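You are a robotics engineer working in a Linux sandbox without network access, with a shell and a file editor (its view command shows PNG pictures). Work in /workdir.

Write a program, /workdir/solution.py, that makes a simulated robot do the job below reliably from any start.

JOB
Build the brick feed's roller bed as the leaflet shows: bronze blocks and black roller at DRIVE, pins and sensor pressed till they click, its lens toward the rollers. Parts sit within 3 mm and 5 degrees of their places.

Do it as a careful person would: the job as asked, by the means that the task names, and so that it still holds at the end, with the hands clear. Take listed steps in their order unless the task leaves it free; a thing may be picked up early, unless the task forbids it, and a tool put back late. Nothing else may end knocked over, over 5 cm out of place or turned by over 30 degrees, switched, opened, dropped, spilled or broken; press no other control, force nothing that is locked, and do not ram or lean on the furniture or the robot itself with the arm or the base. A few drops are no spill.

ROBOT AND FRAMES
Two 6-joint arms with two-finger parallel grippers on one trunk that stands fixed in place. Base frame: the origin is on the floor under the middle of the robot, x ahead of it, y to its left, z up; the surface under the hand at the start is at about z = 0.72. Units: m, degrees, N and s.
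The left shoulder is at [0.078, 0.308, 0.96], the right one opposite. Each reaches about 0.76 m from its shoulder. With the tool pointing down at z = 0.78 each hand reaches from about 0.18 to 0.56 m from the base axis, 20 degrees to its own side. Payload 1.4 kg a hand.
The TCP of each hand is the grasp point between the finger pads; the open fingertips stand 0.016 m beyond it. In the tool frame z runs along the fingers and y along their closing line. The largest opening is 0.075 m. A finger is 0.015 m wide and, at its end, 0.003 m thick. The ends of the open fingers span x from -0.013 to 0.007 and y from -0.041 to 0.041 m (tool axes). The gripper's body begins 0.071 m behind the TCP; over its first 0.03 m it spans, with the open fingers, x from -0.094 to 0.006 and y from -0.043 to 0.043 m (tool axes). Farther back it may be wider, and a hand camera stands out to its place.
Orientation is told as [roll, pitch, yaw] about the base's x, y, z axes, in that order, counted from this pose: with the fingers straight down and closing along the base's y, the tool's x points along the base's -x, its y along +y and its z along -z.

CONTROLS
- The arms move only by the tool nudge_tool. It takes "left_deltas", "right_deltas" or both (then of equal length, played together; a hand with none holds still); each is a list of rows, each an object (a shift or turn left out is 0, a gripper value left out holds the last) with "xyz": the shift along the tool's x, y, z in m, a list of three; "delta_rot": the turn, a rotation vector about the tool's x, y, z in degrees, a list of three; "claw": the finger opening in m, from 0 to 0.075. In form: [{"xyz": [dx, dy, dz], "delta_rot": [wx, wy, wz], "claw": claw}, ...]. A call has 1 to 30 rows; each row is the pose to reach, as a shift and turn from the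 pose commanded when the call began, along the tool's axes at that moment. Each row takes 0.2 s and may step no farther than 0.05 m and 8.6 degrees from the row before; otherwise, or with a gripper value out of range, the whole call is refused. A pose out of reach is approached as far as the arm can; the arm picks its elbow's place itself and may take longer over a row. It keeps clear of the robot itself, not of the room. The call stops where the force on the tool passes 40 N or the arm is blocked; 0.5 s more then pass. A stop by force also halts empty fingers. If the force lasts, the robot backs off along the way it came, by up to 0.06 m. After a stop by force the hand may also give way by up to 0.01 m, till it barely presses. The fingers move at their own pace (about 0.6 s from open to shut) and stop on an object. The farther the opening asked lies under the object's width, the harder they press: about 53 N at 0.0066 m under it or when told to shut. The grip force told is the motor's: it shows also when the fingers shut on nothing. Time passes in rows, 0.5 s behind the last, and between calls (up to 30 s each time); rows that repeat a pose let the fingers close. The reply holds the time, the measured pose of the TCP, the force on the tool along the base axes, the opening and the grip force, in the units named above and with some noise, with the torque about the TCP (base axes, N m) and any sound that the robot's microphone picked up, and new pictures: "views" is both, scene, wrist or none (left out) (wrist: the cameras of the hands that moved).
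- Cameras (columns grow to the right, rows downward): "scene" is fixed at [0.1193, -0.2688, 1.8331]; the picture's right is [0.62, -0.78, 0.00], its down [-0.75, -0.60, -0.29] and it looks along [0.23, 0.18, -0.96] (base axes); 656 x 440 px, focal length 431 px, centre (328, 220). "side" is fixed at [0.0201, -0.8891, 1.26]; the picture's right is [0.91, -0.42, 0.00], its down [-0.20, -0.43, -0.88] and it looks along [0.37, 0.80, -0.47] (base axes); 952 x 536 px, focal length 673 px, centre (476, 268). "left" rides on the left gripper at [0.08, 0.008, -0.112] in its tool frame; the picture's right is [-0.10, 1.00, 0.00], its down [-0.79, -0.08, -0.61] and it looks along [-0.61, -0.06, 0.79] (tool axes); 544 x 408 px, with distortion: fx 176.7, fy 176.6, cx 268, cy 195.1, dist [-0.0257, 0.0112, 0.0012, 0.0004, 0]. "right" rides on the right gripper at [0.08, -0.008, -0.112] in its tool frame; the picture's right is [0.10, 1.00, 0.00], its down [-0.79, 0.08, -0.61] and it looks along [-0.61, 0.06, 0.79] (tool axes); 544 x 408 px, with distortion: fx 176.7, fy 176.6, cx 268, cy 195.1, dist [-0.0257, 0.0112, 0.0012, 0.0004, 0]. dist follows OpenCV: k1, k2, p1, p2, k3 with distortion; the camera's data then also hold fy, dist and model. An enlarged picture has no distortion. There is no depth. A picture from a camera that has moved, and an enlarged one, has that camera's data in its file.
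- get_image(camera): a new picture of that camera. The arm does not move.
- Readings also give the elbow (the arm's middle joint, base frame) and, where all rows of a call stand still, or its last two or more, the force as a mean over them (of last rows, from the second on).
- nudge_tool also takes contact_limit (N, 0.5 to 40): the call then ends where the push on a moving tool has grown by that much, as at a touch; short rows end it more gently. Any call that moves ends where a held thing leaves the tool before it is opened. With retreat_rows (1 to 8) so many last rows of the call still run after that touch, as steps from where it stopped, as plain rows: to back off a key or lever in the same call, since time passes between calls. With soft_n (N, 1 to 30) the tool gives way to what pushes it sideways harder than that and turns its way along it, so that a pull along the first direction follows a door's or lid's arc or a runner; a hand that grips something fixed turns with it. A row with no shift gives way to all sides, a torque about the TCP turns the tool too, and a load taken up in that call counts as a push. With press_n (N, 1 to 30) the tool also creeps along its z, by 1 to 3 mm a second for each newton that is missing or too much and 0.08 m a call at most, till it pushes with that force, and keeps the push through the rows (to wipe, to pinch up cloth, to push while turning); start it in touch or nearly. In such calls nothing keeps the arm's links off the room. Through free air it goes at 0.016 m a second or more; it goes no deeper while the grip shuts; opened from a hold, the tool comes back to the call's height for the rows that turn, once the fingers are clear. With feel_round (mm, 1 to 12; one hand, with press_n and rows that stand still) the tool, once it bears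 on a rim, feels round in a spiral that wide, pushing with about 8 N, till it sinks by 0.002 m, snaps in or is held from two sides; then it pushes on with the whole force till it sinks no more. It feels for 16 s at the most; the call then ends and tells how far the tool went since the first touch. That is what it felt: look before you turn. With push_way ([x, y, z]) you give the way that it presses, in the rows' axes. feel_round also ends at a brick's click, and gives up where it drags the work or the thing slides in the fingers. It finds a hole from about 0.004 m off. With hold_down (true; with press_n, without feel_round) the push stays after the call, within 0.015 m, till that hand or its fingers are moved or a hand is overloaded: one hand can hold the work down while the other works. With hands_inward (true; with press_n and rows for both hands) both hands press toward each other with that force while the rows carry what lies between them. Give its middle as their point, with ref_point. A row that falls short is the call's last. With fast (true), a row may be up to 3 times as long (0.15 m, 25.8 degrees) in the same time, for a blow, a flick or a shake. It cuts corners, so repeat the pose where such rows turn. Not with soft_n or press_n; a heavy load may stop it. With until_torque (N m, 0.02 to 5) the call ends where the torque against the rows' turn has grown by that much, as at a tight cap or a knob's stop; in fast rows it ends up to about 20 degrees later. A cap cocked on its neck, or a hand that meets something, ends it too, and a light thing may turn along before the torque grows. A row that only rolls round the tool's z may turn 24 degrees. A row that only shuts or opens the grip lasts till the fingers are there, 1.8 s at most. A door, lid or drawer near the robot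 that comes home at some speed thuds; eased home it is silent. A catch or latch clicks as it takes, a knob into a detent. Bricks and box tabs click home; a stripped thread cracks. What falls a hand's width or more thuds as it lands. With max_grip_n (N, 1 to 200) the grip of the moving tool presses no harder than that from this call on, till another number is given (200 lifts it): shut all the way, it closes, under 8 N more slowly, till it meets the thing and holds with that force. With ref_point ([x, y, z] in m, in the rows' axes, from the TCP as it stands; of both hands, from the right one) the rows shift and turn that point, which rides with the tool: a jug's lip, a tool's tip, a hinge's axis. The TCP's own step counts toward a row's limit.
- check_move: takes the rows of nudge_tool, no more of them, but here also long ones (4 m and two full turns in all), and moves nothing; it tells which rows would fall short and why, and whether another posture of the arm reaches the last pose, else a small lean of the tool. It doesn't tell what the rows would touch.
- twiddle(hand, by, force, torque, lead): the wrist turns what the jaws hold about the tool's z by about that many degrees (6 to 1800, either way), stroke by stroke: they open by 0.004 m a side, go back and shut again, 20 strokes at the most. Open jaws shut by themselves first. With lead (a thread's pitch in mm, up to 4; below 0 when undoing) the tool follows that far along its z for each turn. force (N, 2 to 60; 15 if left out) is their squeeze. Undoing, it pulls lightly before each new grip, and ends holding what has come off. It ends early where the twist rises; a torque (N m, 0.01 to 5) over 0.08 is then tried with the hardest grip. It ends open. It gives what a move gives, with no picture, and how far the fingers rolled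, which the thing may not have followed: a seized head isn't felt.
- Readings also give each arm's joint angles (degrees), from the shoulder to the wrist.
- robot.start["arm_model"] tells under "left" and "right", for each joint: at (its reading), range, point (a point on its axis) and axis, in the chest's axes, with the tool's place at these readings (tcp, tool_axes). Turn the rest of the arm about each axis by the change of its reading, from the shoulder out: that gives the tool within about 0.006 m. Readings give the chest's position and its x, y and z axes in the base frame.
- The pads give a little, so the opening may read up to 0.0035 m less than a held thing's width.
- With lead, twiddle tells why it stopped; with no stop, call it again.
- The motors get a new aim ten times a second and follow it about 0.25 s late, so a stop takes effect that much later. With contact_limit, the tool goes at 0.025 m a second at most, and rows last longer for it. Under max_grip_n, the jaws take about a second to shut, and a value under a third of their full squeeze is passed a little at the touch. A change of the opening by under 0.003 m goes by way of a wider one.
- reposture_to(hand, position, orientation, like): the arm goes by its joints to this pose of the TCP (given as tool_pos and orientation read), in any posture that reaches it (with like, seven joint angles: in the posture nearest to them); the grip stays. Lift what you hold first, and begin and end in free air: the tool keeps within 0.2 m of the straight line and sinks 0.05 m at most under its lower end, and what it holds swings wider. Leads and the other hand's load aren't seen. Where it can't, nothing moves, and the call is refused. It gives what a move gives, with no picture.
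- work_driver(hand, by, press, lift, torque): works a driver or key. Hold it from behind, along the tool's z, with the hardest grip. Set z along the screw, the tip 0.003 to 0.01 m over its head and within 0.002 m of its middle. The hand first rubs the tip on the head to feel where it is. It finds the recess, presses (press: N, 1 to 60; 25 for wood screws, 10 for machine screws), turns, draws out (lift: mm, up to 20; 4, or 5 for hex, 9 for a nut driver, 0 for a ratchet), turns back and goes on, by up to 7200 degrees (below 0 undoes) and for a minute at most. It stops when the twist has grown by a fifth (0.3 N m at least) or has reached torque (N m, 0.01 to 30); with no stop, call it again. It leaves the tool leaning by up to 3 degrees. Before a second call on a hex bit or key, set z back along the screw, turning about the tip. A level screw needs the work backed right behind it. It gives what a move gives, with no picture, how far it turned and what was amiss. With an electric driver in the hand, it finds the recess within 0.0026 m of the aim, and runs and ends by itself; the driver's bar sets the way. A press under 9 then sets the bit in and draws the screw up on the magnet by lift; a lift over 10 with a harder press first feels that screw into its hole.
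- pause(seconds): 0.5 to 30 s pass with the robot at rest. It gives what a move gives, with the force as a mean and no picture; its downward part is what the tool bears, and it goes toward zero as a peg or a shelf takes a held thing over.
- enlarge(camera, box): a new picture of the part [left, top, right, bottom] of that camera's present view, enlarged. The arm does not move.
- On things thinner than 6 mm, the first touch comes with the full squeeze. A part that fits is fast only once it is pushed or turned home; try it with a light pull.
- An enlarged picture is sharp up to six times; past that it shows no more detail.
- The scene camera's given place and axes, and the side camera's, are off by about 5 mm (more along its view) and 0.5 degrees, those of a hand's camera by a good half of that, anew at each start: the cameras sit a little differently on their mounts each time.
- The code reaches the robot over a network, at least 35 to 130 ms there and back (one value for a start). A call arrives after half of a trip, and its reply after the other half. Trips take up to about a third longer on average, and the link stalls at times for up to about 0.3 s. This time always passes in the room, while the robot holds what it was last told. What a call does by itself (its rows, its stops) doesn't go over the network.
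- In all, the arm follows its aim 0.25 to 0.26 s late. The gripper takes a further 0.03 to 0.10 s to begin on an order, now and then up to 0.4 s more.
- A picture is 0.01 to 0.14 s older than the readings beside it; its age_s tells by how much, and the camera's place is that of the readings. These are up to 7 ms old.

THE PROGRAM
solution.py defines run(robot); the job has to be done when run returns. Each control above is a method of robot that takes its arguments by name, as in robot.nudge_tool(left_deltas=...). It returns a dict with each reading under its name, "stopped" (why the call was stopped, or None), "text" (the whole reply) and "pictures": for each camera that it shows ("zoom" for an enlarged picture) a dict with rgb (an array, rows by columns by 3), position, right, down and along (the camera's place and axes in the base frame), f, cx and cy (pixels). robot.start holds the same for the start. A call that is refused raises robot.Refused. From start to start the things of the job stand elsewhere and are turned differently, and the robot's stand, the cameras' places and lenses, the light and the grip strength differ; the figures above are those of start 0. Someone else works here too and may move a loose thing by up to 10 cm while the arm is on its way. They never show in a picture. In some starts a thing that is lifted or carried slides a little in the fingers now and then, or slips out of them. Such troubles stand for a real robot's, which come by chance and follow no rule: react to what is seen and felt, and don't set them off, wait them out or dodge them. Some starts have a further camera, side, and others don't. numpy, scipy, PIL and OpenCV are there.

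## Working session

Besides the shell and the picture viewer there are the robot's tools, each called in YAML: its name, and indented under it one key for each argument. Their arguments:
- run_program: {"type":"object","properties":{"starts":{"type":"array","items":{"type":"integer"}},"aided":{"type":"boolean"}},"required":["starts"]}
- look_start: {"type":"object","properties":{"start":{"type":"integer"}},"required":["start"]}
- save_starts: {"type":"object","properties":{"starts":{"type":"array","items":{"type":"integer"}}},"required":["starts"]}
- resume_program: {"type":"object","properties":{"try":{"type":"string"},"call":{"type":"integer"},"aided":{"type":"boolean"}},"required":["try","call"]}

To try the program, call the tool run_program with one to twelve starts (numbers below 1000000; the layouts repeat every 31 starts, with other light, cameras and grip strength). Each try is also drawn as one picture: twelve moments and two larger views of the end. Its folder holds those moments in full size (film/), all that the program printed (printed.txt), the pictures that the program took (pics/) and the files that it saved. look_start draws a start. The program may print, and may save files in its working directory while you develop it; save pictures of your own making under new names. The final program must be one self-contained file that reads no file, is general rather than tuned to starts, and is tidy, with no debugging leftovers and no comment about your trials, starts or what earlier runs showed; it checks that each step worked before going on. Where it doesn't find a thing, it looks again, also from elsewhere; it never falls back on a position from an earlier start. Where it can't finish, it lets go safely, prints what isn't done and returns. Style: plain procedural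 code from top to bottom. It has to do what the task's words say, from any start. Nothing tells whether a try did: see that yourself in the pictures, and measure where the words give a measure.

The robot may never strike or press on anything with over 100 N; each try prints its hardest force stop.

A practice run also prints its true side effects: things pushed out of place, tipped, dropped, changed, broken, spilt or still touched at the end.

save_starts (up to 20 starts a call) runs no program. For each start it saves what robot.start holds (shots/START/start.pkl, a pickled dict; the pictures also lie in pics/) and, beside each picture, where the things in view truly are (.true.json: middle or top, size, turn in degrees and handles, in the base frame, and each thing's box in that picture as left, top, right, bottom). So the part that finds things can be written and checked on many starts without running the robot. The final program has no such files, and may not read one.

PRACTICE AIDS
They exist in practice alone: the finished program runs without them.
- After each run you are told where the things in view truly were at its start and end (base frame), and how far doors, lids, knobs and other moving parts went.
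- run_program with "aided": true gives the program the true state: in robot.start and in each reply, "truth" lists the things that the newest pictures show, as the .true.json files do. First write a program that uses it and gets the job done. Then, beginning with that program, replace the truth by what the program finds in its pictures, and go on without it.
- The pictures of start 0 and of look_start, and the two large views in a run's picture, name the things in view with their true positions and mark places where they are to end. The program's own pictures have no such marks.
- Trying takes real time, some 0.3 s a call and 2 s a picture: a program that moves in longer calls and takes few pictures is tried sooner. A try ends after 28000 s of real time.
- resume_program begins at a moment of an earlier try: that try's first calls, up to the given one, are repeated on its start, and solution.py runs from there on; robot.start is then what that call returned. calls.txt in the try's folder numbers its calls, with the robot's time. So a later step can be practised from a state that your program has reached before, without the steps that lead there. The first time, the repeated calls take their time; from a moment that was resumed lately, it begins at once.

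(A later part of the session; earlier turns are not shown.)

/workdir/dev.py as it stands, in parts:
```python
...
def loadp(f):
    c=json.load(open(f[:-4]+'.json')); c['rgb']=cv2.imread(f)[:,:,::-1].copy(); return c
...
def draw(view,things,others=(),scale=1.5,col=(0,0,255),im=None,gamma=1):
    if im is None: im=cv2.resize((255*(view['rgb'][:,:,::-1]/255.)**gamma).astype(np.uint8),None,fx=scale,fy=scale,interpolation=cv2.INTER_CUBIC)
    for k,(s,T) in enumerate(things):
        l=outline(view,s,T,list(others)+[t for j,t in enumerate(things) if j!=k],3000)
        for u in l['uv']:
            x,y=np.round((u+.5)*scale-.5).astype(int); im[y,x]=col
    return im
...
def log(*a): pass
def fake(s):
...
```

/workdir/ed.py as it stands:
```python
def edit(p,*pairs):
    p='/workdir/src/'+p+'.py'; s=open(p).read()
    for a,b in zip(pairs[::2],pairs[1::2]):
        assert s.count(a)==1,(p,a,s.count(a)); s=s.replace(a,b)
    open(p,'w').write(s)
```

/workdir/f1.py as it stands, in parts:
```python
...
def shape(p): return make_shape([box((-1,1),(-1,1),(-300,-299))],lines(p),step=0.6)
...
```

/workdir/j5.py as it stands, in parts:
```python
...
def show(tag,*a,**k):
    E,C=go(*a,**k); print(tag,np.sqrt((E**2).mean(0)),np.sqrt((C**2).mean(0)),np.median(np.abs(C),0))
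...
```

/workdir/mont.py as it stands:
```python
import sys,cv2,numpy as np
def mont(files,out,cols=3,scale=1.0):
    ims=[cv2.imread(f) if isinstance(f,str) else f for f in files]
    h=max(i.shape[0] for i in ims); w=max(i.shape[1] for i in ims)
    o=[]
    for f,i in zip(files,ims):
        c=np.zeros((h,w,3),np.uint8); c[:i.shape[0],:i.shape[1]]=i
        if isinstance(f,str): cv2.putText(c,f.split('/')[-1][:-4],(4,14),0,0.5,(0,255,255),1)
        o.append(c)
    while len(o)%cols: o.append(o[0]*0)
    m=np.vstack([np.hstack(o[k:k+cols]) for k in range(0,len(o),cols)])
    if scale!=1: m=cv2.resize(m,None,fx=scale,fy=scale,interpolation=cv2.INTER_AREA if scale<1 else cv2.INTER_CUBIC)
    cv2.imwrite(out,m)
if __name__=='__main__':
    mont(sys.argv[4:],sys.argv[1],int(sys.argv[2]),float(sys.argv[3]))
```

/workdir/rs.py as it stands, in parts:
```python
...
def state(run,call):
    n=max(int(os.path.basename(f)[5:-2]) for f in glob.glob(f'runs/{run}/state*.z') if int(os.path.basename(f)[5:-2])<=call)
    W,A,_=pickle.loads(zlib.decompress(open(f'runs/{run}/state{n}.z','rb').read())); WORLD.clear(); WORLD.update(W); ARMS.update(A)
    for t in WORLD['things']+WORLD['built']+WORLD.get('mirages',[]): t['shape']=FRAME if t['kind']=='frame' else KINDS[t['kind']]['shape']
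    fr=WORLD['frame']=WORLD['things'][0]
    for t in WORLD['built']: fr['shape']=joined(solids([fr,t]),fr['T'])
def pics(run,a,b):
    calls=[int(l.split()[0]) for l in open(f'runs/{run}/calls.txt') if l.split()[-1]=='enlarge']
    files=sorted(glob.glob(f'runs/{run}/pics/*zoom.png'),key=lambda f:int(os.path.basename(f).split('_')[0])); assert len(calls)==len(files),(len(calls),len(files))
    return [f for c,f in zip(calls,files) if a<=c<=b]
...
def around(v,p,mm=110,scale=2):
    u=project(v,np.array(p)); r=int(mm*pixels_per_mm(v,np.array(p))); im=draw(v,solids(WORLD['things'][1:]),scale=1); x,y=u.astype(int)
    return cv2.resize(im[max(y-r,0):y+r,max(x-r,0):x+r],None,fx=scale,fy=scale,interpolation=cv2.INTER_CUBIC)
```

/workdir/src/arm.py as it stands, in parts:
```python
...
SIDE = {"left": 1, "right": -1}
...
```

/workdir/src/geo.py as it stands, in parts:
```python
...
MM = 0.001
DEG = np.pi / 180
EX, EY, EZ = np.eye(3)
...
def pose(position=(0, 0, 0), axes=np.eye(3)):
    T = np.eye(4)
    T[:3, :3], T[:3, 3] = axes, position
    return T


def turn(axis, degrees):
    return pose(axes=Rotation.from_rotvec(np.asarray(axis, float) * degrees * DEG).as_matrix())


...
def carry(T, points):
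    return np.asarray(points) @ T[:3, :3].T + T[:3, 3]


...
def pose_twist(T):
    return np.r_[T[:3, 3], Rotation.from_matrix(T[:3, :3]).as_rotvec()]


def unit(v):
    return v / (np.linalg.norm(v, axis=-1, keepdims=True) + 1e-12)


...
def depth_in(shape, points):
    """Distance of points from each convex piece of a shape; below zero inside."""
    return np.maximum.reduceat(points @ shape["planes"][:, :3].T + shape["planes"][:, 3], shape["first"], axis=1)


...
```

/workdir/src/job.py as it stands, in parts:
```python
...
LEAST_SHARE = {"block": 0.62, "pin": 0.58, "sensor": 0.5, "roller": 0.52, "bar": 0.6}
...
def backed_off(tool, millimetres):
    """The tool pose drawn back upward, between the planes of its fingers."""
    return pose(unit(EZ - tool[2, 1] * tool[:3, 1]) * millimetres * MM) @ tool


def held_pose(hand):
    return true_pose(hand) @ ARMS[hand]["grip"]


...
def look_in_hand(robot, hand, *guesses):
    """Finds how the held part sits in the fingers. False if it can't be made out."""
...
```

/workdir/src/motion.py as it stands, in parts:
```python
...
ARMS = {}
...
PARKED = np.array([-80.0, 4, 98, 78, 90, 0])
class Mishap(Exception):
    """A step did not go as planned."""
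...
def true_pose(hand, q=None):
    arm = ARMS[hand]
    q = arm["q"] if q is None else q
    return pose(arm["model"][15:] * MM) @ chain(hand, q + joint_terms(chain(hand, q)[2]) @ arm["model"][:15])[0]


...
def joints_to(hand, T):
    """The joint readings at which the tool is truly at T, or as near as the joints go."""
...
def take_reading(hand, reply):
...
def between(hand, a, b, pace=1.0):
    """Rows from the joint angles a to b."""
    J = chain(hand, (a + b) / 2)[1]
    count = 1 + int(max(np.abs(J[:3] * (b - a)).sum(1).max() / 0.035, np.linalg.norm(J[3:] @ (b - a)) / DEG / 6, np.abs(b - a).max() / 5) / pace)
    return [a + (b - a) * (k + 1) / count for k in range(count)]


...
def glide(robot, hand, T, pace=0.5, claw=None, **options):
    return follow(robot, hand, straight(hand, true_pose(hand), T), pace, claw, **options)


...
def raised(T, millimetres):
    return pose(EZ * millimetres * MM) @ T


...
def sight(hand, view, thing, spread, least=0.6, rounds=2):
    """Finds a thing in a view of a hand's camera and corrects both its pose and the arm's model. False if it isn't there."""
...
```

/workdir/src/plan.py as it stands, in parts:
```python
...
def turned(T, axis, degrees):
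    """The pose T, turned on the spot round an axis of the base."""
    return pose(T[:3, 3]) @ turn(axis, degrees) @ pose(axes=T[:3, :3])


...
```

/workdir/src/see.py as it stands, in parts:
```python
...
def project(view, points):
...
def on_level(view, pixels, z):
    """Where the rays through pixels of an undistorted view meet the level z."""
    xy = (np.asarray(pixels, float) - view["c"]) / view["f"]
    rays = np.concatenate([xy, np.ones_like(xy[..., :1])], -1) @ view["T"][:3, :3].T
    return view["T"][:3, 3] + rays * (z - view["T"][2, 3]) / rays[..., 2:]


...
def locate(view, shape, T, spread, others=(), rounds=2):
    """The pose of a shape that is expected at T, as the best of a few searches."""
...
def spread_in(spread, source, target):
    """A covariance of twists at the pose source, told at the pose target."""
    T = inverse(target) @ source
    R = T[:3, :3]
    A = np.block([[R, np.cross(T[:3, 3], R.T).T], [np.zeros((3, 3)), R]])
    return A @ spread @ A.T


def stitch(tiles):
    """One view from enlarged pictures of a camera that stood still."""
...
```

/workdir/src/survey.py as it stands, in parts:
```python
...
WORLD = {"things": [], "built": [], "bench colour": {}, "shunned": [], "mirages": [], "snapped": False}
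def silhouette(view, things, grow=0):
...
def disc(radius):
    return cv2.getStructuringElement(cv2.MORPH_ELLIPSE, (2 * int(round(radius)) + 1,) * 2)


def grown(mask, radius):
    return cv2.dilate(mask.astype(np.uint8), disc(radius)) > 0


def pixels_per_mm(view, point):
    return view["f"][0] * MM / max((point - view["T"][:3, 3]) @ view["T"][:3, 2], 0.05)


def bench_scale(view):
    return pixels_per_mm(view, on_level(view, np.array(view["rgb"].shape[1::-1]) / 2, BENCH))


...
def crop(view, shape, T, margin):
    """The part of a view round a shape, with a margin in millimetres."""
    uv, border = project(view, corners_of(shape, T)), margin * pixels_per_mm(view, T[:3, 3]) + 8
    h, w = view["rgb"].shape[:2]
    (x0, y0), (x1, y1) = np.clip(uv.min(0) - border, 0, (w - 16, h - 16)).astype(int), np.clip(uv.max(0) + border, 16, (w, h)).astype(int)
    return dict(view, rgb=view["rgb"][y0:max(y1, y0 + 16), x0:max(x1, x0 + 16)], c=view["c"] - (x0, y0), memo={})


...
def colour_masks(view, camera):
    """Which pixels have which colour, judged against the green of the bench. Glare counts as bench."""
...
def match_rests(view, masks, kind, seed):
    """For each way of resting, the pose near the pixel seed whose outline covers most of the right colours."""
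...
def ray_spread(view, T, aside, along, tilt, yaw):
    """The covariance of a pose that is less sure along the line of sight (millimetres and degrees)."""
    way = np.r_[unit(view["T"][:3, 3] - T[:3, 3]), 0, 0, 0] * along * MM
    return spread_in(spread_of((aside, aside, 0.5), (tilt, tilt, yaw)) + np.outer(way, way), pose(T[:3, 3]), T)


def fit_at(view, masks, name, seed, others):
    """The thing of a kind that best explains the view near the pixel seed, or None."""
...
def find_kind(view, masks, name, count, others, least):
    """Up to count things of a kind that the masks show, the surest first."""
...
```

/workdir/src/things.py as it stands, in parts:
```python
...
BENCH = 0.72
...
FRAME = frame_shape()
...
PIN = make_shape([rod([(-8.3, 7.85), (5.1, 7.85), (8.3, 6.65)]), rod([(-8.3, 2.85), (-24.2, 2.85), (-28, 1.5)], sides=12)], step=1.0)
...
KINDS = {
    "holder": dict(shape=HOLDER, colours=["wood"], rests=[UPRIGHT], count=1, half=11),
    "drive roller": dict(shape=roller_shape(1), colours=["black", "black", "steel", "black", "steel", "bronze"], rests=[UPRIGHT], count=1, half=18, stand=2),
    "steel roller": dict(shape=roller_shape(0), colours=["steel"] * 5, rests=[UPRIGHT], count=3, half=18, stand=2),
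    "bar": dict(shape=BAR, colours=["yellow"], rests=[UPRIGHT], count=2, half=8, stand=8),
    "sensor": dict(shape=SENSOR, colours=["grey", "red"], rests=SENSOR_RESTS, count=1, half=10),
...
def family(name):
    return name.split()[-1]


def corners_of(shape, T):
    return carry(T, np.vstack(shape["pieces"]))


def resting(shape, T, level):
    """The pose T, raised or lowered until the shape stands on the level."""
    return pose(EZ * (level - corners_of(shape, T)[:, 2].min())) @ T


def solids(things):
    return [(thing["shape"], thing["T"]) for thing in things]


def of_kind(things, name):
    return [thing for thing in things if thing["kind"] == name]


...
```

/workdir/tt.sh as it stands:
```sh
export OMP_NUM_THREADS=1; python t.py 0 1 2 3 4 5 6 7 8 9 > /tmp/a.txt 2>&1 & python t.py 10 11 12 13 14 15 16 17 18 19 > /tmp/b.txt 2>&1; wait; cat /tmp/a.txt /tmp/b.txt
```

View /tmp/m.png

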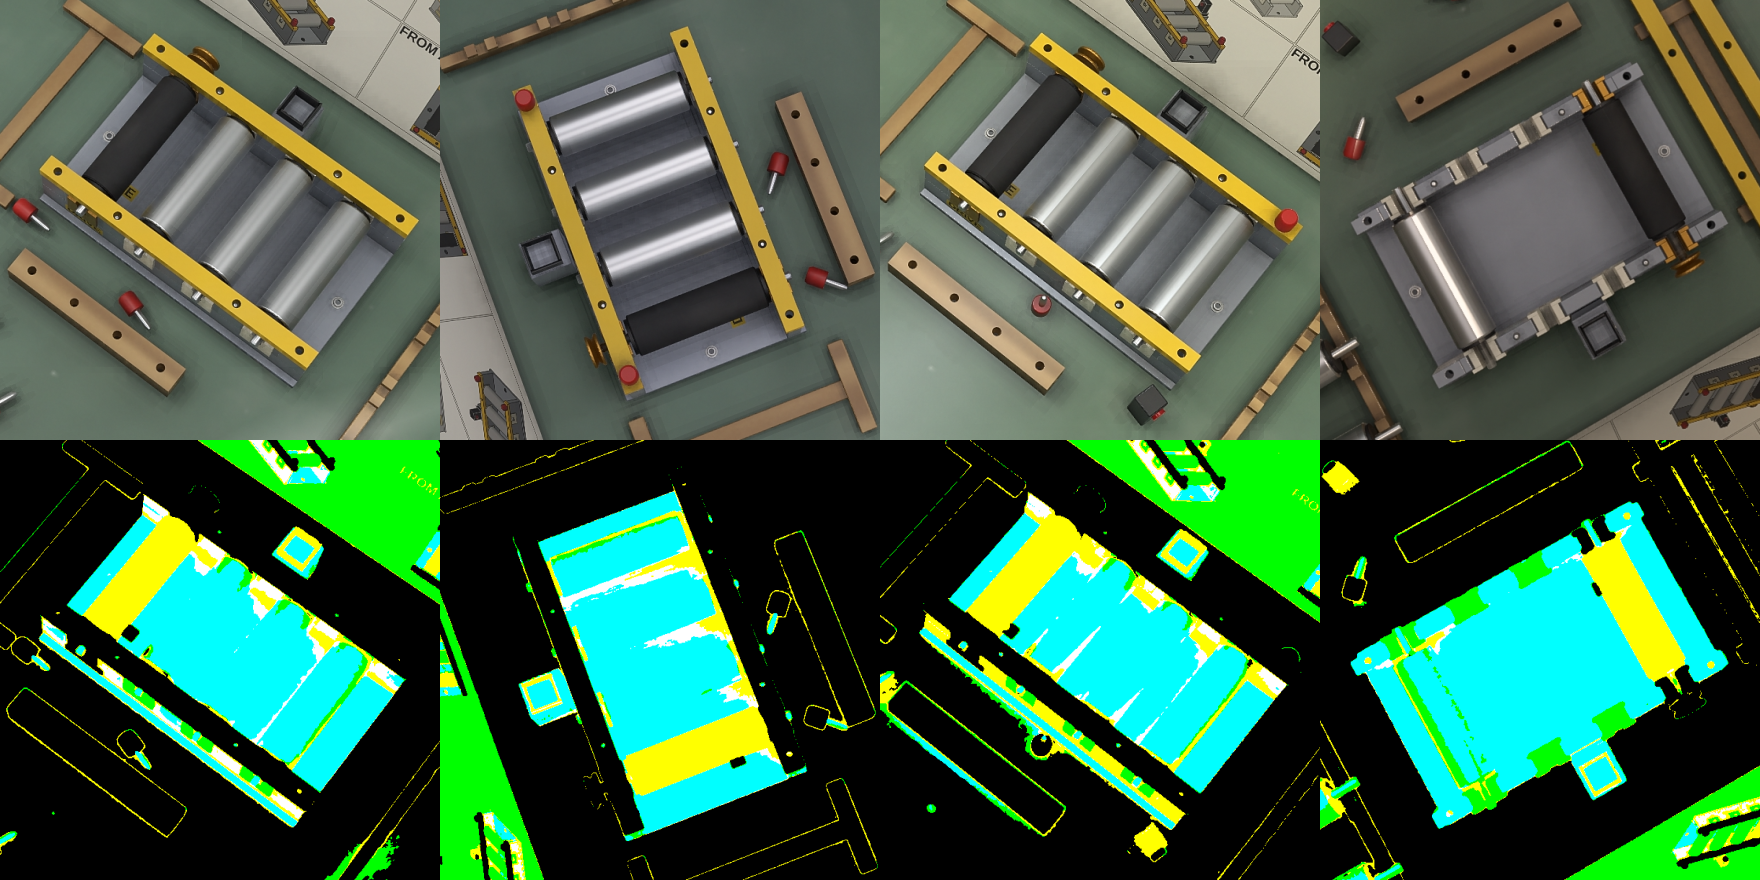

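```bash
cd /workdir; export OMP_NUM_THREADS=1; cat >> rs.py <<'E'
def scene_calls(r,after):
    c=[int(l.split()[0]) for l in open(f'runs/{r}/calls.txt') if l.split()[-1]=='enlarge' and int(l.split()[0])>after]
    for i in range(len(c)):
        if c[i+7]==c[i]+7:
            j=i
            while j+1<len(c) and c[j+1]==c[j]+1: j+=1
            return c[i],c[j]
def overview(r,after):
    a,b=scene_calls(r,after); return stitch([loadp(f) for f in pics(r,a,b)])
E
cat > /tmp/a.py <<'E'
exec(open('rs.py').read())
rows=[]
for r,c in (('018_start2',552),('018_start19',504),('017_start6',710),('018_start8',378)):
    state(r,c); v=overview(r,c); v0=overview(r,0); v['T']=WORLD['scene error']@v['T']
    u=project(v,WORLD['frame']['T'][:3,3]).astype(int); R=int(190*pixels_per_mm(v,WORLD['frame']['T'][:3,3]))
    w=np.s_[max(u[1]-R,0):u[1]+R,max(u[0]-R,0):u[0]+R]
    L=[np.log(cv2.GaussianBlur(x['rgb'][w].astype(np.float32),(0,0),1.5)+8) for x in (v0,v)]; d=L[1]-L[0]; print(np.median(d,(0,1)))
    g=lambda a,s:np.dstack([np.clip(128+s*a,0,255).astype(np.uint8)]*3)
    rows.append(np.vstack([cv2.resize(x,(400,400),interpolation=cv2.INTER_AREA) for x in (g(d.mean(2),250),g(d[...,2]-d[...,0],1000))]))
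cv2.imwrite('/tmp/m.png',np.hstack(rows))
E
python3 /tmp/a.py
```

```text
[-0.   -0.   -0.01]
[-0.01 -0.01 -0.01]
[-0.   -0.   -0.01]
[-0.01 -0.01 -0.01]
```

View /tmp/m.png

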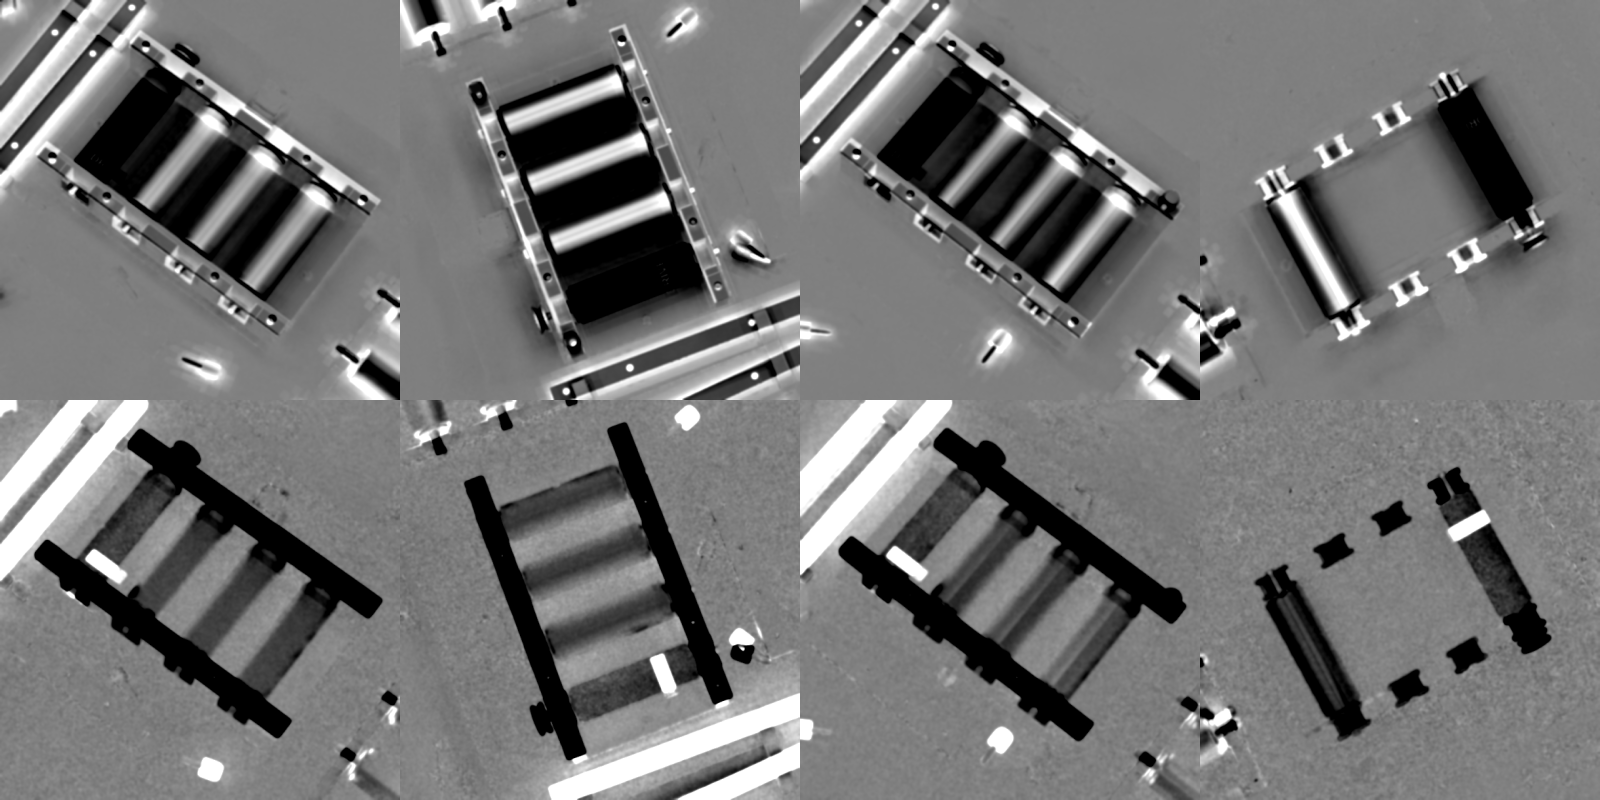

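```bash
cd /workdir; export OMP_NUM_THREADS=1; cat t.py; cat > /tmp/e.py <<'E'
from ed import edit
edit('survey','''    gain = {name: 2 * cv2.warpAffine(masks[name].view(np.uint8), to_window, (2 * (half + play),) * 2).astype(np.float32) - 1
            for name in kind["colours"]}
''','''    gain = {name: cv2.warpAffine(votes[name], to_window, (2 * (half + play),) * 2).astype(np.float32) - 1 for name in kind["colours"]}
''','def match_rests(view, masks, kind, seed):','def match_rests(view, votes, kind, seed):',
'''def set_down(view, shape, T, others):
    """Slides a pose along the line of sight until the shape lies on something; None if nothing would hold it."""
    way = view["T"][:3, 3] - T[:3, 3]
    body = shape["pieces"][0] if shape is PIN else np.vstack([*shape["pieces"], shape["points"][::5]])

    def sunk(lift):
        points = carry(pose(way / way[2] * lift * MM) @ T, body)
        return min([points[:, 2].min() - BENCH + 1.5 * MM] + [depth_in(other, carry(inverse(at), points)).min() for other, at in others]) < -2 * MM

    lift = next((lift for lift in range(90) if not sunk(lift)), 0)
    return pose(way / way[2] * (lift + 2 * (lift > 0)) * MM) @ T if sunk(lift - 12) else None
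''','''def sinking(shape, T, others):
    """How many millimetres deep points all over a shape are in the bench or in other things."""
    points = carry(T, shape["pieces"][0] if shape is PIN else shape["points"][::1 + len(shape["points"]) // 500])
    near = [(other, at) for other, at in others if np.linalg.norm(carry(at, other["middle"]) - T[:3, 3]) < other["radius"] + shape["radius"] + 0.02]
    return -np.min([points[:, 2] - BENCH + 1.5 * MM] + [depth_in(other, carry(inverse(at), points)).min(1) for other, at in near], 0) / MM


def set_down(view, shape, T, others):
    """Slides a pose along the line of sight until the shape lies on something; None if nothing would hold it."""
    way = view["T"][:3, 3] - T[:3, 3]

    def sunk(lift):
        return sinking(shape, pose(way / way[2] * lift * MM) @ T, others).max() > 2

    lift = next((lift for lift in range(0, 90, 1 + (shape["radius"] > 0.05)) if not sunk(lift)), 0)
    return pose(way / way[2] * (lift + 2 * (lift > 0)) * MM) @ T if sunk(lift - 12) else None


def leanings(view, shape, T):
    """The poses of a long part that show on the same line of the picture as T, and the covariance that spans them."""
    normal = unit(np.cross(T[:3, 0], view["T"][:3, 3] - T[:3, 3]))
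    spread = ray_spread(view, T, 2, 10, 2, 2) + spread_in(np.outer(*[np.r_[0, 0, 0, normal * 10 * DEG]] * 2), pose(T[:3, 3]), T)
    poses = [turned(T, normal, tilt) for tilt in (12, -12, 24, -24, 40, -40)]
    for P in poses:
        P[:] = P @ turn(EX, -np.arctan2(P[2, 1], P[2, 2]) / DEG)
        P[:3, 3] = on_level(view, project(view, T[:3, 3]), resting(shape, P, BENCH)[2, 3])
    return poses, spread
''','''def fit_at(view, masks, name, seed, others):''','''def fit_at(view, votes, name, seed, others):''',
'''    for gained, filled, T in match_rests(view, masks, kind, seed):
''','''    for gained, filled, T in match_rests(view, votes, kind, seed):
''','''        if T is not None:
            spread = ray_spread(view, T, max(1.5, reach / 30), 1 + 0.4 * kind.get("stand", 0) + 2 * askew, 1 + 7 * askew, min(6, 200 / reach))
            T, _, share = locate(crop(view, shape, T, 25), shape, T, spread, others, 1 + (reach > 60))
            fits.append((share + 0.5 * gained + usual, {"kind": name, "shape": shape, "T": T, "sure": share + 0.5 * min(filled, 0.8)}))
''','''        if T is None:
            continue
        near = crop(view, shape, T, 25)
        spread = ray_spread(view, T, max(1.5, reach / 30), 1 + 0.4 * kind.get("stand", 0) + 2 * askew, 1 + 7 * askew, min(6, 200 / reach))
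        ways = [(*locate(near, shape, T, spread, others, 1 + (reach > 60))[::2], 0)]
        if "stand" in kind and filled > 0.35 and (ways[0][1] < 0.72 or T[2, 3] > BENCH + 0.028):
            poses, doubt = leanings(view, shape, T)
            poses = [P for P in [T] + [set_down(view, shape, P, others) for P in poses] if P is not None and P[2, 3] < T[2, 3] + 0.03]
            ways = [(*locate(near, shape, P, spread / 2 + doubt / 4, others)[::2], doubt) for P in poses]
        for T, share, doubt in ways:
            fits.append((share + 0.5 * gained + usual, {"kind": name, "shape": shape, "T": T, "doubt": doubt, "sure": share + 0.5 * min(filled, 0.8)}))
''','''def find_kind(view, masks, name, count, others, least):
    """Up to count things of a kind that the masks show, the surest first."""
    kind, masks, found = KINDS[name], dict(masks), []
''','''def find_kind(view, votes, name, count, others, least):
    """Up to count things of a kind, the surest first. For each colour the pixels vote 2 if they have it, 0 if not and 1 if they can't tell."""
    kind, found = KINDS[name], []
''','''    colour = masks[kind["colours"][0]].astype(np.float32)
''','''    colour = (votes[kind["colours"][0]] == 2).astype(np.float32)
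''','''fit_at(view, masks, name, np.array''','''fit_at(view, votes, name, np.array''',
'''            masks.update({key: masks[key] & ~covered for key in kind["colours"]})
''','''            for vote in votes.values():
                vote[covered] = 0
''','''def find_things(view, camera, wanted, known, blind, mirages=()):''','''def taken_pixels(view, things, colour):
    """Where known parts show something that could be taken for a colour."""
    like = {"red": ["red"], "yellow": ["yellow", "bronze"], "bronze": ["yellow", "bronze"]}.get(colour)
    return silhouette(view, [({"pieces": [piece for piece, own in zip(thing["shape"]["pieces"], KINDS[thing["kind"]]["colours"]) if not like or own in like]}, thing["T"])
                             for thing in things if thing["kind"] not in ("frame", "holder")], 2)


def find_things(view, camera, wanted, known, blind, mirages=()):''',
'''    free &= ~silhouette(view, solids(t for t in known if t["kind"] not in ("frame", "holder")), 2)
    on_frame = silhouette(view, solids(t for t in known if t["kind"] == "frame"), 2)
''','''    on_frame = silhouette(view, solids(of_kind(known, "frame") if camera != "scene" else []), 2)
''','''            real = free & ~silhouette(view, solids(of_kind(mirages, name)), 2)
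            left = {key: masks[key] & real & ~(on_frame & (key in ("steel", "black", "grey") and not bleed)) for key in KINDS[name]["colours"]}
            if bleed:
                left = {key: grown(mask, bleed * bench_scale(view)) & real & (mask | ~masks["bench"]) for key, mask in left.items()}
            new = find_kind(view, left, name, count, solids(known + found), 1.0 if bleed else 0.78)
            found += new
            if name != "holder":
                free &= ~silhouette(view, solids(new), 2)
''','''            real, votes = free & ~silhouette(view, solids(of_kind(mirages, name)), 2), {}
            for key in set(KINDS[name]["colours"]):
                taken = taken_pixels(view, known + found, key)
                shows = masks[key] & real & ~taken & ~(on_frame & (key in ("steel", "black", "grey") and not bleed))
                shows |= grown(shows, bleed * bench_scale(view)) & real & ~taken & ~masks["bench"]
                votes[key] = 2 * shows.astype(np.uint8) + (taken & masks[key])
            found += find_kind(view, votes, name, count, solids(known + found), 1.0 if bleed else 0.78)
''')
edit('plan','''def turned(T, axis, degrees):
    """The pose T, turned on the spot round an axis of the base."""
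    return pose(T[:3, 3]) @ turn(axis, degrees) @ pose(axes=T[:3, :3])


''','')
edit('geo','''def inverse(T):''','''def turned(T, axis, degrees):
    """The pose T, turned on the spot round an axis of the base."""
    return pose(T[:3, 3]) @ turn(axis, degrees) @ pose(axes=T[:3, :3])


def inverse(T):''','import functools','import contextlib\nimport functools')
edit('scene','''def survey(robot):''','''def bare_frame(view):
    """The pixels where the frame has the same blue tint as at the first survey, so that nothing lies on it."""
    red, blue = (np.log(cv2.GaussianBlur(view["rgb"][..., k].astype(np.float32), (0, 0), 1.5) + 8) for k in (0, 2))
    change = blue - red - WORLD.setdefault("first tint", np.float16(blue - red))
    covered = cv2.morphologyEx(((change < -0.025) | (change > 0.12)).astype(np.uint8), cv2.MORPH_OPEN, disc(2))
    return silhouette(view, [(FRAME, WORLD["frame"]["T"])], 2) & (cv2.morphologyEx(covered, cv2.MORPH_CLOSE, disc(4)) == 0)


def survey(robot):''','''WORLD["built"], view["blind"], WORLD["mirages"])''','''WORLD["built"], view["blind"] | bare_frame(view), WORLD["mirages"])''')
edit('motion','''    take_reading(hand, robot.reposture_to(hand=hand, position=T[:3, 3].tolist(), orientation=angles.tolist(), like=np.insert(q, 2, 0).tolist()))
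    ARMS[hand]["aim"] = q
''','''    with contextlib.suppress(robot.Refused):
        take_reading(hand, robot.reposture_to(hand=hand, position=T[:3, 3].tolist(), orientation=angles.tolist(), like=np.insert(q, 2, 0).tolist()))
        ARMS[hand]["aim"] = q
''','''{"q": q, "droop"''','''{"q": q, "aim": q, "droop"''')
edit('job','''    flat = kind in ("roller", "bar") or abs(corners_of(shape, T)[:, 2].min() - BENCH) < 3 * MM and np.abs(T[2, :3]).max() > 0.995
''','''    level = np.abs(T[2, :3]).max() > 0.995 or kind == "roller" and abs(T[2, 0]) < 0.05
    doubt, above = thing.pop("doubt", 0), (corners_of(shape, T)[:, 2].min() - BENCH) / MM
    flat = level and not np.any(doubt) and above < 3 + 1.5 * KINDS[thing["kind"]].get("stand", 0)
''','''    seen = sight(hand, view, thing, spread, LEAST_SHARE[kind] + least, 2 if flat else 5)
''','''    seen = sight(hand, view, thing, spread + doubt, LEAST_SHARE[kind] + least, 2 if flat else 5 + 5 * np.any(doubt))
    seen = seen and (sinking(shape, thing["T"], solids([WORLD["frame"]])) > 1.5).mean() < 0.15
''','''    look_in_hand(robot, hand)
    glide(robot, hand, backed_off(T @ inverse(arm["grip"]), 7), 0.3)
''','''    look_in_hand(robot, hand)
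    if np.linalg.norm(pose_twist(inverse(T) @ WORLD["trying"] @ arm["grip"])[3:]) > 8 * DEG:
        T = resting(thing["shape"], WORLD["trying"] @ arm["grip"], corners_of(thing["shape"], T)[:, 2].min())
    glide(robot, hand, backed_off(T @ inverse(arm["grip"]), 7), 0.3)
''','''moves > 8 + 6 * KINDS[name]["count"] or mishaps > 4 + KINDS[name]["count"]''','''moves > 16 + 6 * KINDS[name]["count"] or mishaps > 9 + KINDS[name]["count"]''')
E
python3 /tmp/e.py; cat >> rs.py <<'E'
def resurvey2(run,after):
    state(run,after); g=globals(); g['park']=lambda *a:None
    for h in SIDE: ARMS[h].update(q=PARKED,held=None)
    WORLD.pop('first tint',0); v0=overview(run,0); v0['T']=WORLD['scene error']@v0['T']; bare_frame(v0); WORLD['mirages']=[]
    v=overview(run,after); g['scene_view']=lambda r:v; survey(None); return v
E
cat > /tmp/a.py <<'E'
exec(open('rs.py').read())
r='018_start6'; t0=time.time(); v=resurvey2(r,366); print(time.time()-t0)
for t in WORLD['things'][1:]: print(t['kind'],'%.2f'%t['sure'],t['T'][:3,3]*1000,np.any(t['doubt']),t['T'][2,:3])
t=of_kind(WORLD['things'],'drive roller')[0]
cv2.imwrite('/tmp/m.png',around(v,t['T'][:3,3],120,1.2))
E
python3 /tmp/a.py
```

```text
exec(open('dev.py').read())
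ims=[]
for s in map(int,sys.argv[1:]):
    WORLD['bench colour']={}
    v=pickle.load(open(f'/tmp/sv{s}.pkl','rb')); t0=time.time()
    tr=json.load(open(glob.glob(f'shots/{s}/pics/*scene*.true.json')[0])); tr=tr['things'] if isinstance(tr,dict) else tr
    m=colour_masks(v,'scene'); T=find_frame(v,m); F=pose((*T[:2,3],BENCH))@turn(EZ,np.arctan2(T[1,0],T[0,0])/DEG); v['T']=F@inverse(T)@v['T']; t1=time.time()
    for h in SIDE: ARMS[h]={'q':PARKED,'model':np.zeros(18),'held':None}
    blind=arm_pixels(v); fr={'kind':'frame','shape':FRAME,'T':F}; WORLD['frame']=fr; WORLD['placed']=[]
    th=find_things(v,'scene',{k:KINDS[k]['count'] for k in KINDS},[fr],blind)
    off=np.median([min((x['T'][:3,3]-t['centre'] for x in th),key=np.linalg.norm) for t in tr],0)*(1,1,0); er=[]
    for t in tr:
        if 'pin' in t['name']: continue
        b=min(th,key=lambda x:np.linalg.norm(x['T'][:3,3]-off-t['centre'])); er.append(np.abs(b['T'][:3,3]-off-t['centre']).max()/MM)
        if b['T'][2,2]<0.9 and 'roller' not in t['name']: er[-1]=-99
    print(s,'%.0fs'%(time.time()-t1),len(th),' '.join('%s%d'%(t['kind'][0],100*t['sure']) for t in th if t['sure']<1.12),'err',[int(e) for e in er if abs(e)>6.5 or 0],'holder',(carry(inverse(F),next((t for t in th if t['kind']=='holder'),fr)['T'][:3,3])/MM).astype(int),[(int(np.degrees(np.arccos(t['T'][2,2]))),int((t['T'][2,3]-BENCH)/MM)) for t in th if t['kind']=='sensor' or t['kind']=='pin' and abs(t['T'][2,2])>.1])
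    pickle.dump((v['T'],F,[{k:x for k,x in t.items() if k!='shape'} for t in th]),open(f'/tmp/th{s}.pkl','wb'))
    im=draw(v,solids(th),solids([fr]),1,(255,0,255)); p,c=large_areas(v,m,blind); im[p|c|blind,0]=255; im[m['bench'],1]//=2
    g=np.stack(np.meshgrid(np.arange(0.46,-0.46,-0.001),np.arange(0.82,0.16,-0.001)),-1)[...,::-1]
    cv2.imwrite(f'/tmp/ov{s}.png',sample(im,project(v,np.dstack([g,np.full(g.shape[:2],0.72)]))))
37.35428333282471
holder 1.28 [433.85 -21.84 731.75] False [0.01 0.01 1.  ]
drive roller 1.15 [575.34  86.16 760.12] True [ 0.34 -0.01  0.94]
steel roller 1.24 [ 665.82 -312.51  742.22] False [-0.02  0.    1.  ]
steel roller 1.14 [ 596.52 -312.1   748.83] True [-0.02  0.01  1.  ]
steel roller 1.02 [ 528.3  -313.61  745.91] True [-0.07  0.    1.  ]
bar 1.39 [563.79 167.59 729.71] False [0.01 0.03 1.  ]
bar 1.38 [563.7  126.09 730.39] False [-0.01 -0.02  1.  ]
sensor 1.40 [ 466.38 -176.49  740.46] False [-0.01  0.    1.  ]
pin 1.38 [356.04  13.64 727.92] False [-1.   -0.    0.01]
pin 1.35 [ 465.69 -131.31  727.69] False [-1. -0. -0.]
pin 1.33 [421.54  86.47 727.74] False [-1.   -0.    0.01]
pin 1.21 [478.96 -57.43 728.13] False [-0.  0. -1.]
```

View /tmp/m.png

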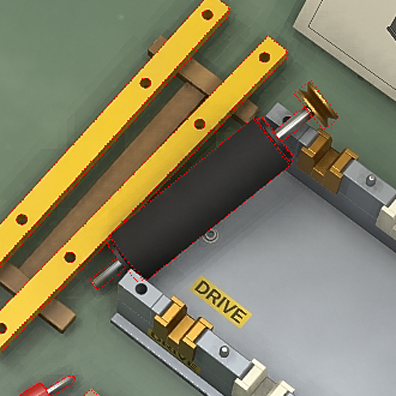

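```bash
cd /workdir; export OMP_NUM_THREADS=1; cat > /tmp/e.py <<'E'
from ed import edit
edit('survey','''        if "stand" in kind and filled > 0.35 and (ways[0][1] < 0.72 or T[2, 3] > BENCH + 0.028):
''','''        aloft = T[2, 3] > BENCH + 0.028
        if "stand" in kind and filled > 0.35 and (ways[0][1] < 0.7 or aloft):
''','''            ways = [(*locate(near, shape, P, spread / 2 + doubt / 4, others)[::2], doubt) for P in poses]
        for T, share, doubt in ways:
            fits.append((share + 0.5 * gained + usual, {''','''            ways = ways[aloft:] + [(*locate(near, shape, P, spread / 2 + doubt / 4, others)[::2], doubt) for P in poses]
        for T, share, doubt in ways:
            fits.append((share + 0.5 * gained + usual - 0.12 * np.any(doubt), {''','aloft = T[2, 3] > BENCH + 0.028','aloft = int(T[2, 3] > BENCH + 0.028)')
E
python3 /tmp/e.py; sed -i "s/\[fr\],blind)/[fr],blind|silhouette(v,solids([fr]),2))/; s/print(s,'%.0fs'%(time.time()-t1),len(th),/print(s,'%.0fs'%(time.time()-t1),len(th),'doubt',sum(np.any(t['doubt']) for t in th),/" t.py; sh tt.sh
```

```text
0 18s 20 doubt 0 s100 s83 err [] holder [-140   27   10] [(0, 20)]
1 32s 20 doubt 0 h111 s109 err [] holder [-139   27   12] [(1, 20)]
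2 22s 20 doubt 0 s110 s104 err [] holder [-140   27   12] [(0, 20)]
3 37s 20 doubt 0 h110 s111 s97 s97 err [] holder [-140   27   11] [(0, 20), (0, 32)]
4 34s 20 doubt 0 s111 s106 err [] holder [-140   27   11] [(179, 20), (3, 30)]
5 31s 20 doubt 0 s101 err [] holder [-139   27   12] [(1, 20)]
6 25s 20 doubt 0 s110 s94 err [] holder [-140   27   12] [(0, 20), (179, 8)]
7 39s 20 doubt 0 s110 s105 s101 err [] holder [-140   27   11] [(0, 20), (0, 30)]
8 17s 20 doubt 0  err [] holder [-140   27   12] [(1, 20)]
9 28s 20 doubt 0 s110 s108 err [] holder [-140   27   12] [(0, 20)]
10 27s 20 doubt 0 s106 s104 err [] holder [-140   27   11] [(0, 19)]
11 23s 20 doubt 0  err [] holder [-139   27   11] [(0, 20), (0, 30)]
12 39s 20 doubt 0 s110 s97 s94 err [] holder [-140   27   11] [(0, 20)]
13 16s 20 doubt 0 s111 err [] holder [-140   27   11] [(0, 20)]
14 21s 20 doubt 0 h111 s104 s83 err [] holder [-140   27   11] [(1, 20)]
15 36s 20 doubt 0 s102 p111 err [] holder [-140   27   11] [(0, 19)]
16 25s 20 doubt 0 s104 err [] holder [-140   27   11] [(0, 20)]
17 23s 20 doubt 0 s110 s106 s103 err [] holder [-140   27   11] [(0, 20)]
18 30s 20 doubt 0 s104 s101 s98 err [] holder [-139   27   12] [(1, 20), (0, 32)]
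19 25s 20 doubt 0 s109 s107 err [] holder [-141   27   12] [(0, 20)]
```

```bash
cd /workdir; export OMP_NUM_THREADS=1; cat > /tmp/a.py <<'E'
exec(open('dev.py').read())
ims=[]
for s in (0,14,12):
    v=fake(s); rs=of_kind(WORLD['things'],'steel roller'); t=min(rs,key=lambda t:t['sure']); print([(round(t['sure'],2),t['T'][:3,3]*1000) for t in rs])
    p=t['T'][:3,3]; u=project(v,p).astype(int); r=int(120*pixels_per_mm(v,p)); im=draw(v,solids(WORLD['things'][1:]),scale=1); w=np.s_[max(u[1]-r,0):u[1]+r,max(u[0]-r,0):u[0]+r]
    m=colour_masks(v,'scene'); k=np.dstack([m['black'],m['bench'],m['steel']]).astype(np.uint8)*255
    ims.append(np.vstack([cv2.resize(x[w],(480,480)) for x in (im,k)]))
cv2.imwrite('/tmp/m.png',np.hstack(ims))
E
python3 /tmp/a.py
```

```text
[(np.float32(1.15), array([ 605.66, -431.62,  743.11])), (1.0, array([ 539.1 , -431.39,  742.87])), (np.float32(0.83), array([ 473.31, -431.1 ,  742.48]))]
[(1.13, array([ 549.12, -278.58,  743.31])), (np.float32(1.05), array([ 615.87, -278.74,  743.51])), (np.float32(0.84), array([ 481.86, -278.49,  742.15]))]
[(np.float32(1.11), array([ 652.96, -336.37,  743.33])), (np.float32(0.98), array([ 520.11, -336.41,  743.88])), (np.float32(0.94), array([ 586.13, -336.58,  743.58]))]
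```

View /tmp/m.png

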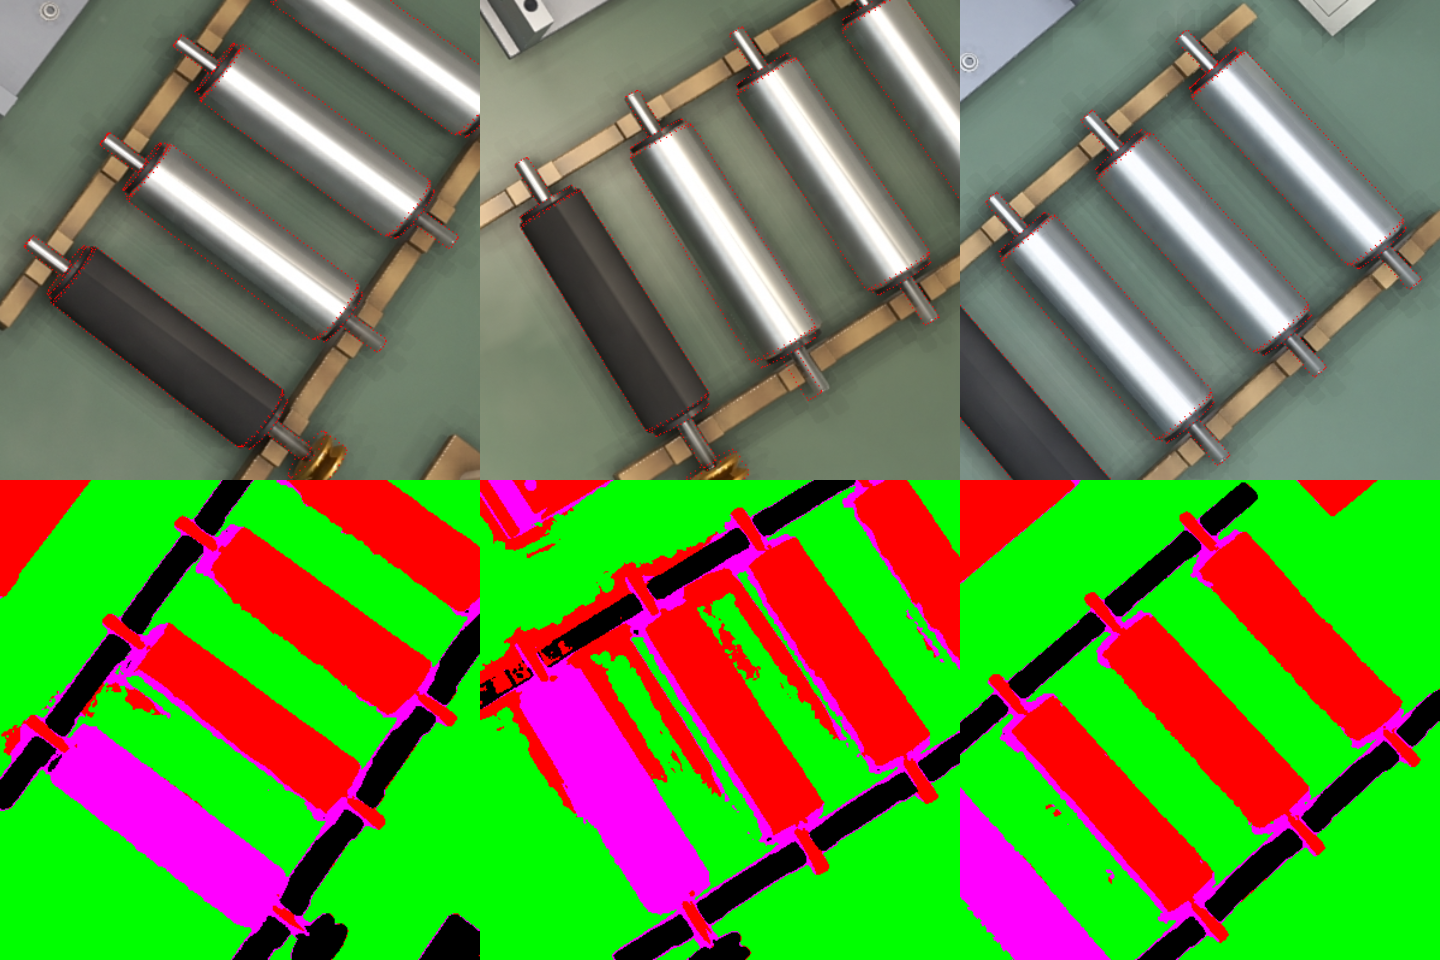

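```bash
cd /workdir; export OMP_NUM_THREADS=1; cat b.sh; cat > /tmp/e.py <<'E'
from ed import edit
edit('things','''count=3, half=18, stand=2),''','''count=3, half=18, stand=2, faint=0.13),''','''# For each kind: its shape, the colours of its pieces, the ways it can rest, how many there are, its half width
# and how high its wooden stand holds it (mm).''','''# For each kind: its shape, the colours of its pieces, the ways it can rest, how many there are, its half width, how high
# its wooden stand holds it (mm) and what share of its outline is too faint to show.''')
edit('survey','''"sure": share + 0.5 * min(filled, 0.8)}''','''"sure": share + kind.get("faint", 0) + 0.5 * min(filled, 0.8)}''')
E
python3 /tmp/e.py; cat > drops.py <<'E'

# ---- practice only: drop carried parts now and then
import sys as _sys
_DROP = {'block': 0.13, 'roller': 0.35, 'bar': 0.4, 'pin': 0.25, 'sensor': 0.4}
_drive = drive
def drive(robot, hand, path, claw=None, **options):
    arm = ARMS[hand]
    if arm['held'] and _sys._getframe(2).f_code.co_name == 'travel' and _sys._getframe(3).f_code.co_name == 'try_in' and len(path) > 9:
        rng = _N.setdefault('rng', np.random.default_rng(int(abs(WORLD['frame']['T'][1, 3]) * 1e7)))
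        if rng.random() < _DROP[family(arm['held']['kind'])]:
            k = int(len(path) * rng.uniform(0.45, 0.95))
            _drive(robot, hand, path[:k]); log('DROP', arm['held']['kind'], inverse(WORLD['frame']['T']) @ held_pose(hand))
            _drive(robot, hand, [path[k - 1]] * 3, arm['width'] + 8); _drive(robot, hand, [raised_q(hand, 40)] if 0 else between(hand, arm['aim'], joints_to(hand, raised(true_pose(hand), 25)) + arm['droop'])); _drive(robot, hand, [arm['aim']] * 5, 0)
            raise Mishap('practice drop')
    return _drive(robot, hand, path, claw, **options)
E
./b.sh - drops.py; python3 -c "import solution"; rm -f log.txt
```

```text
#!/bin/sh
# b.sh [state file|-] [extra.py] : development build
cd /workdir; cat src/geo.py src/see.py src/arm.py src/things.py src/survey.py src/room.py src/motion.py src/scene.py src/plan.py src/job.py $2 src/hooks.py > solution.py
if [ -f "$1" ]; then echo "RESUME='$(base64 -w0 $1)'; RESUME_CALL=$(basename $1 .z | tr -d a-z)" >> solution.py; else echo "RESUME=None" >> solution.py; fi
python -m py_compile solution.py
```

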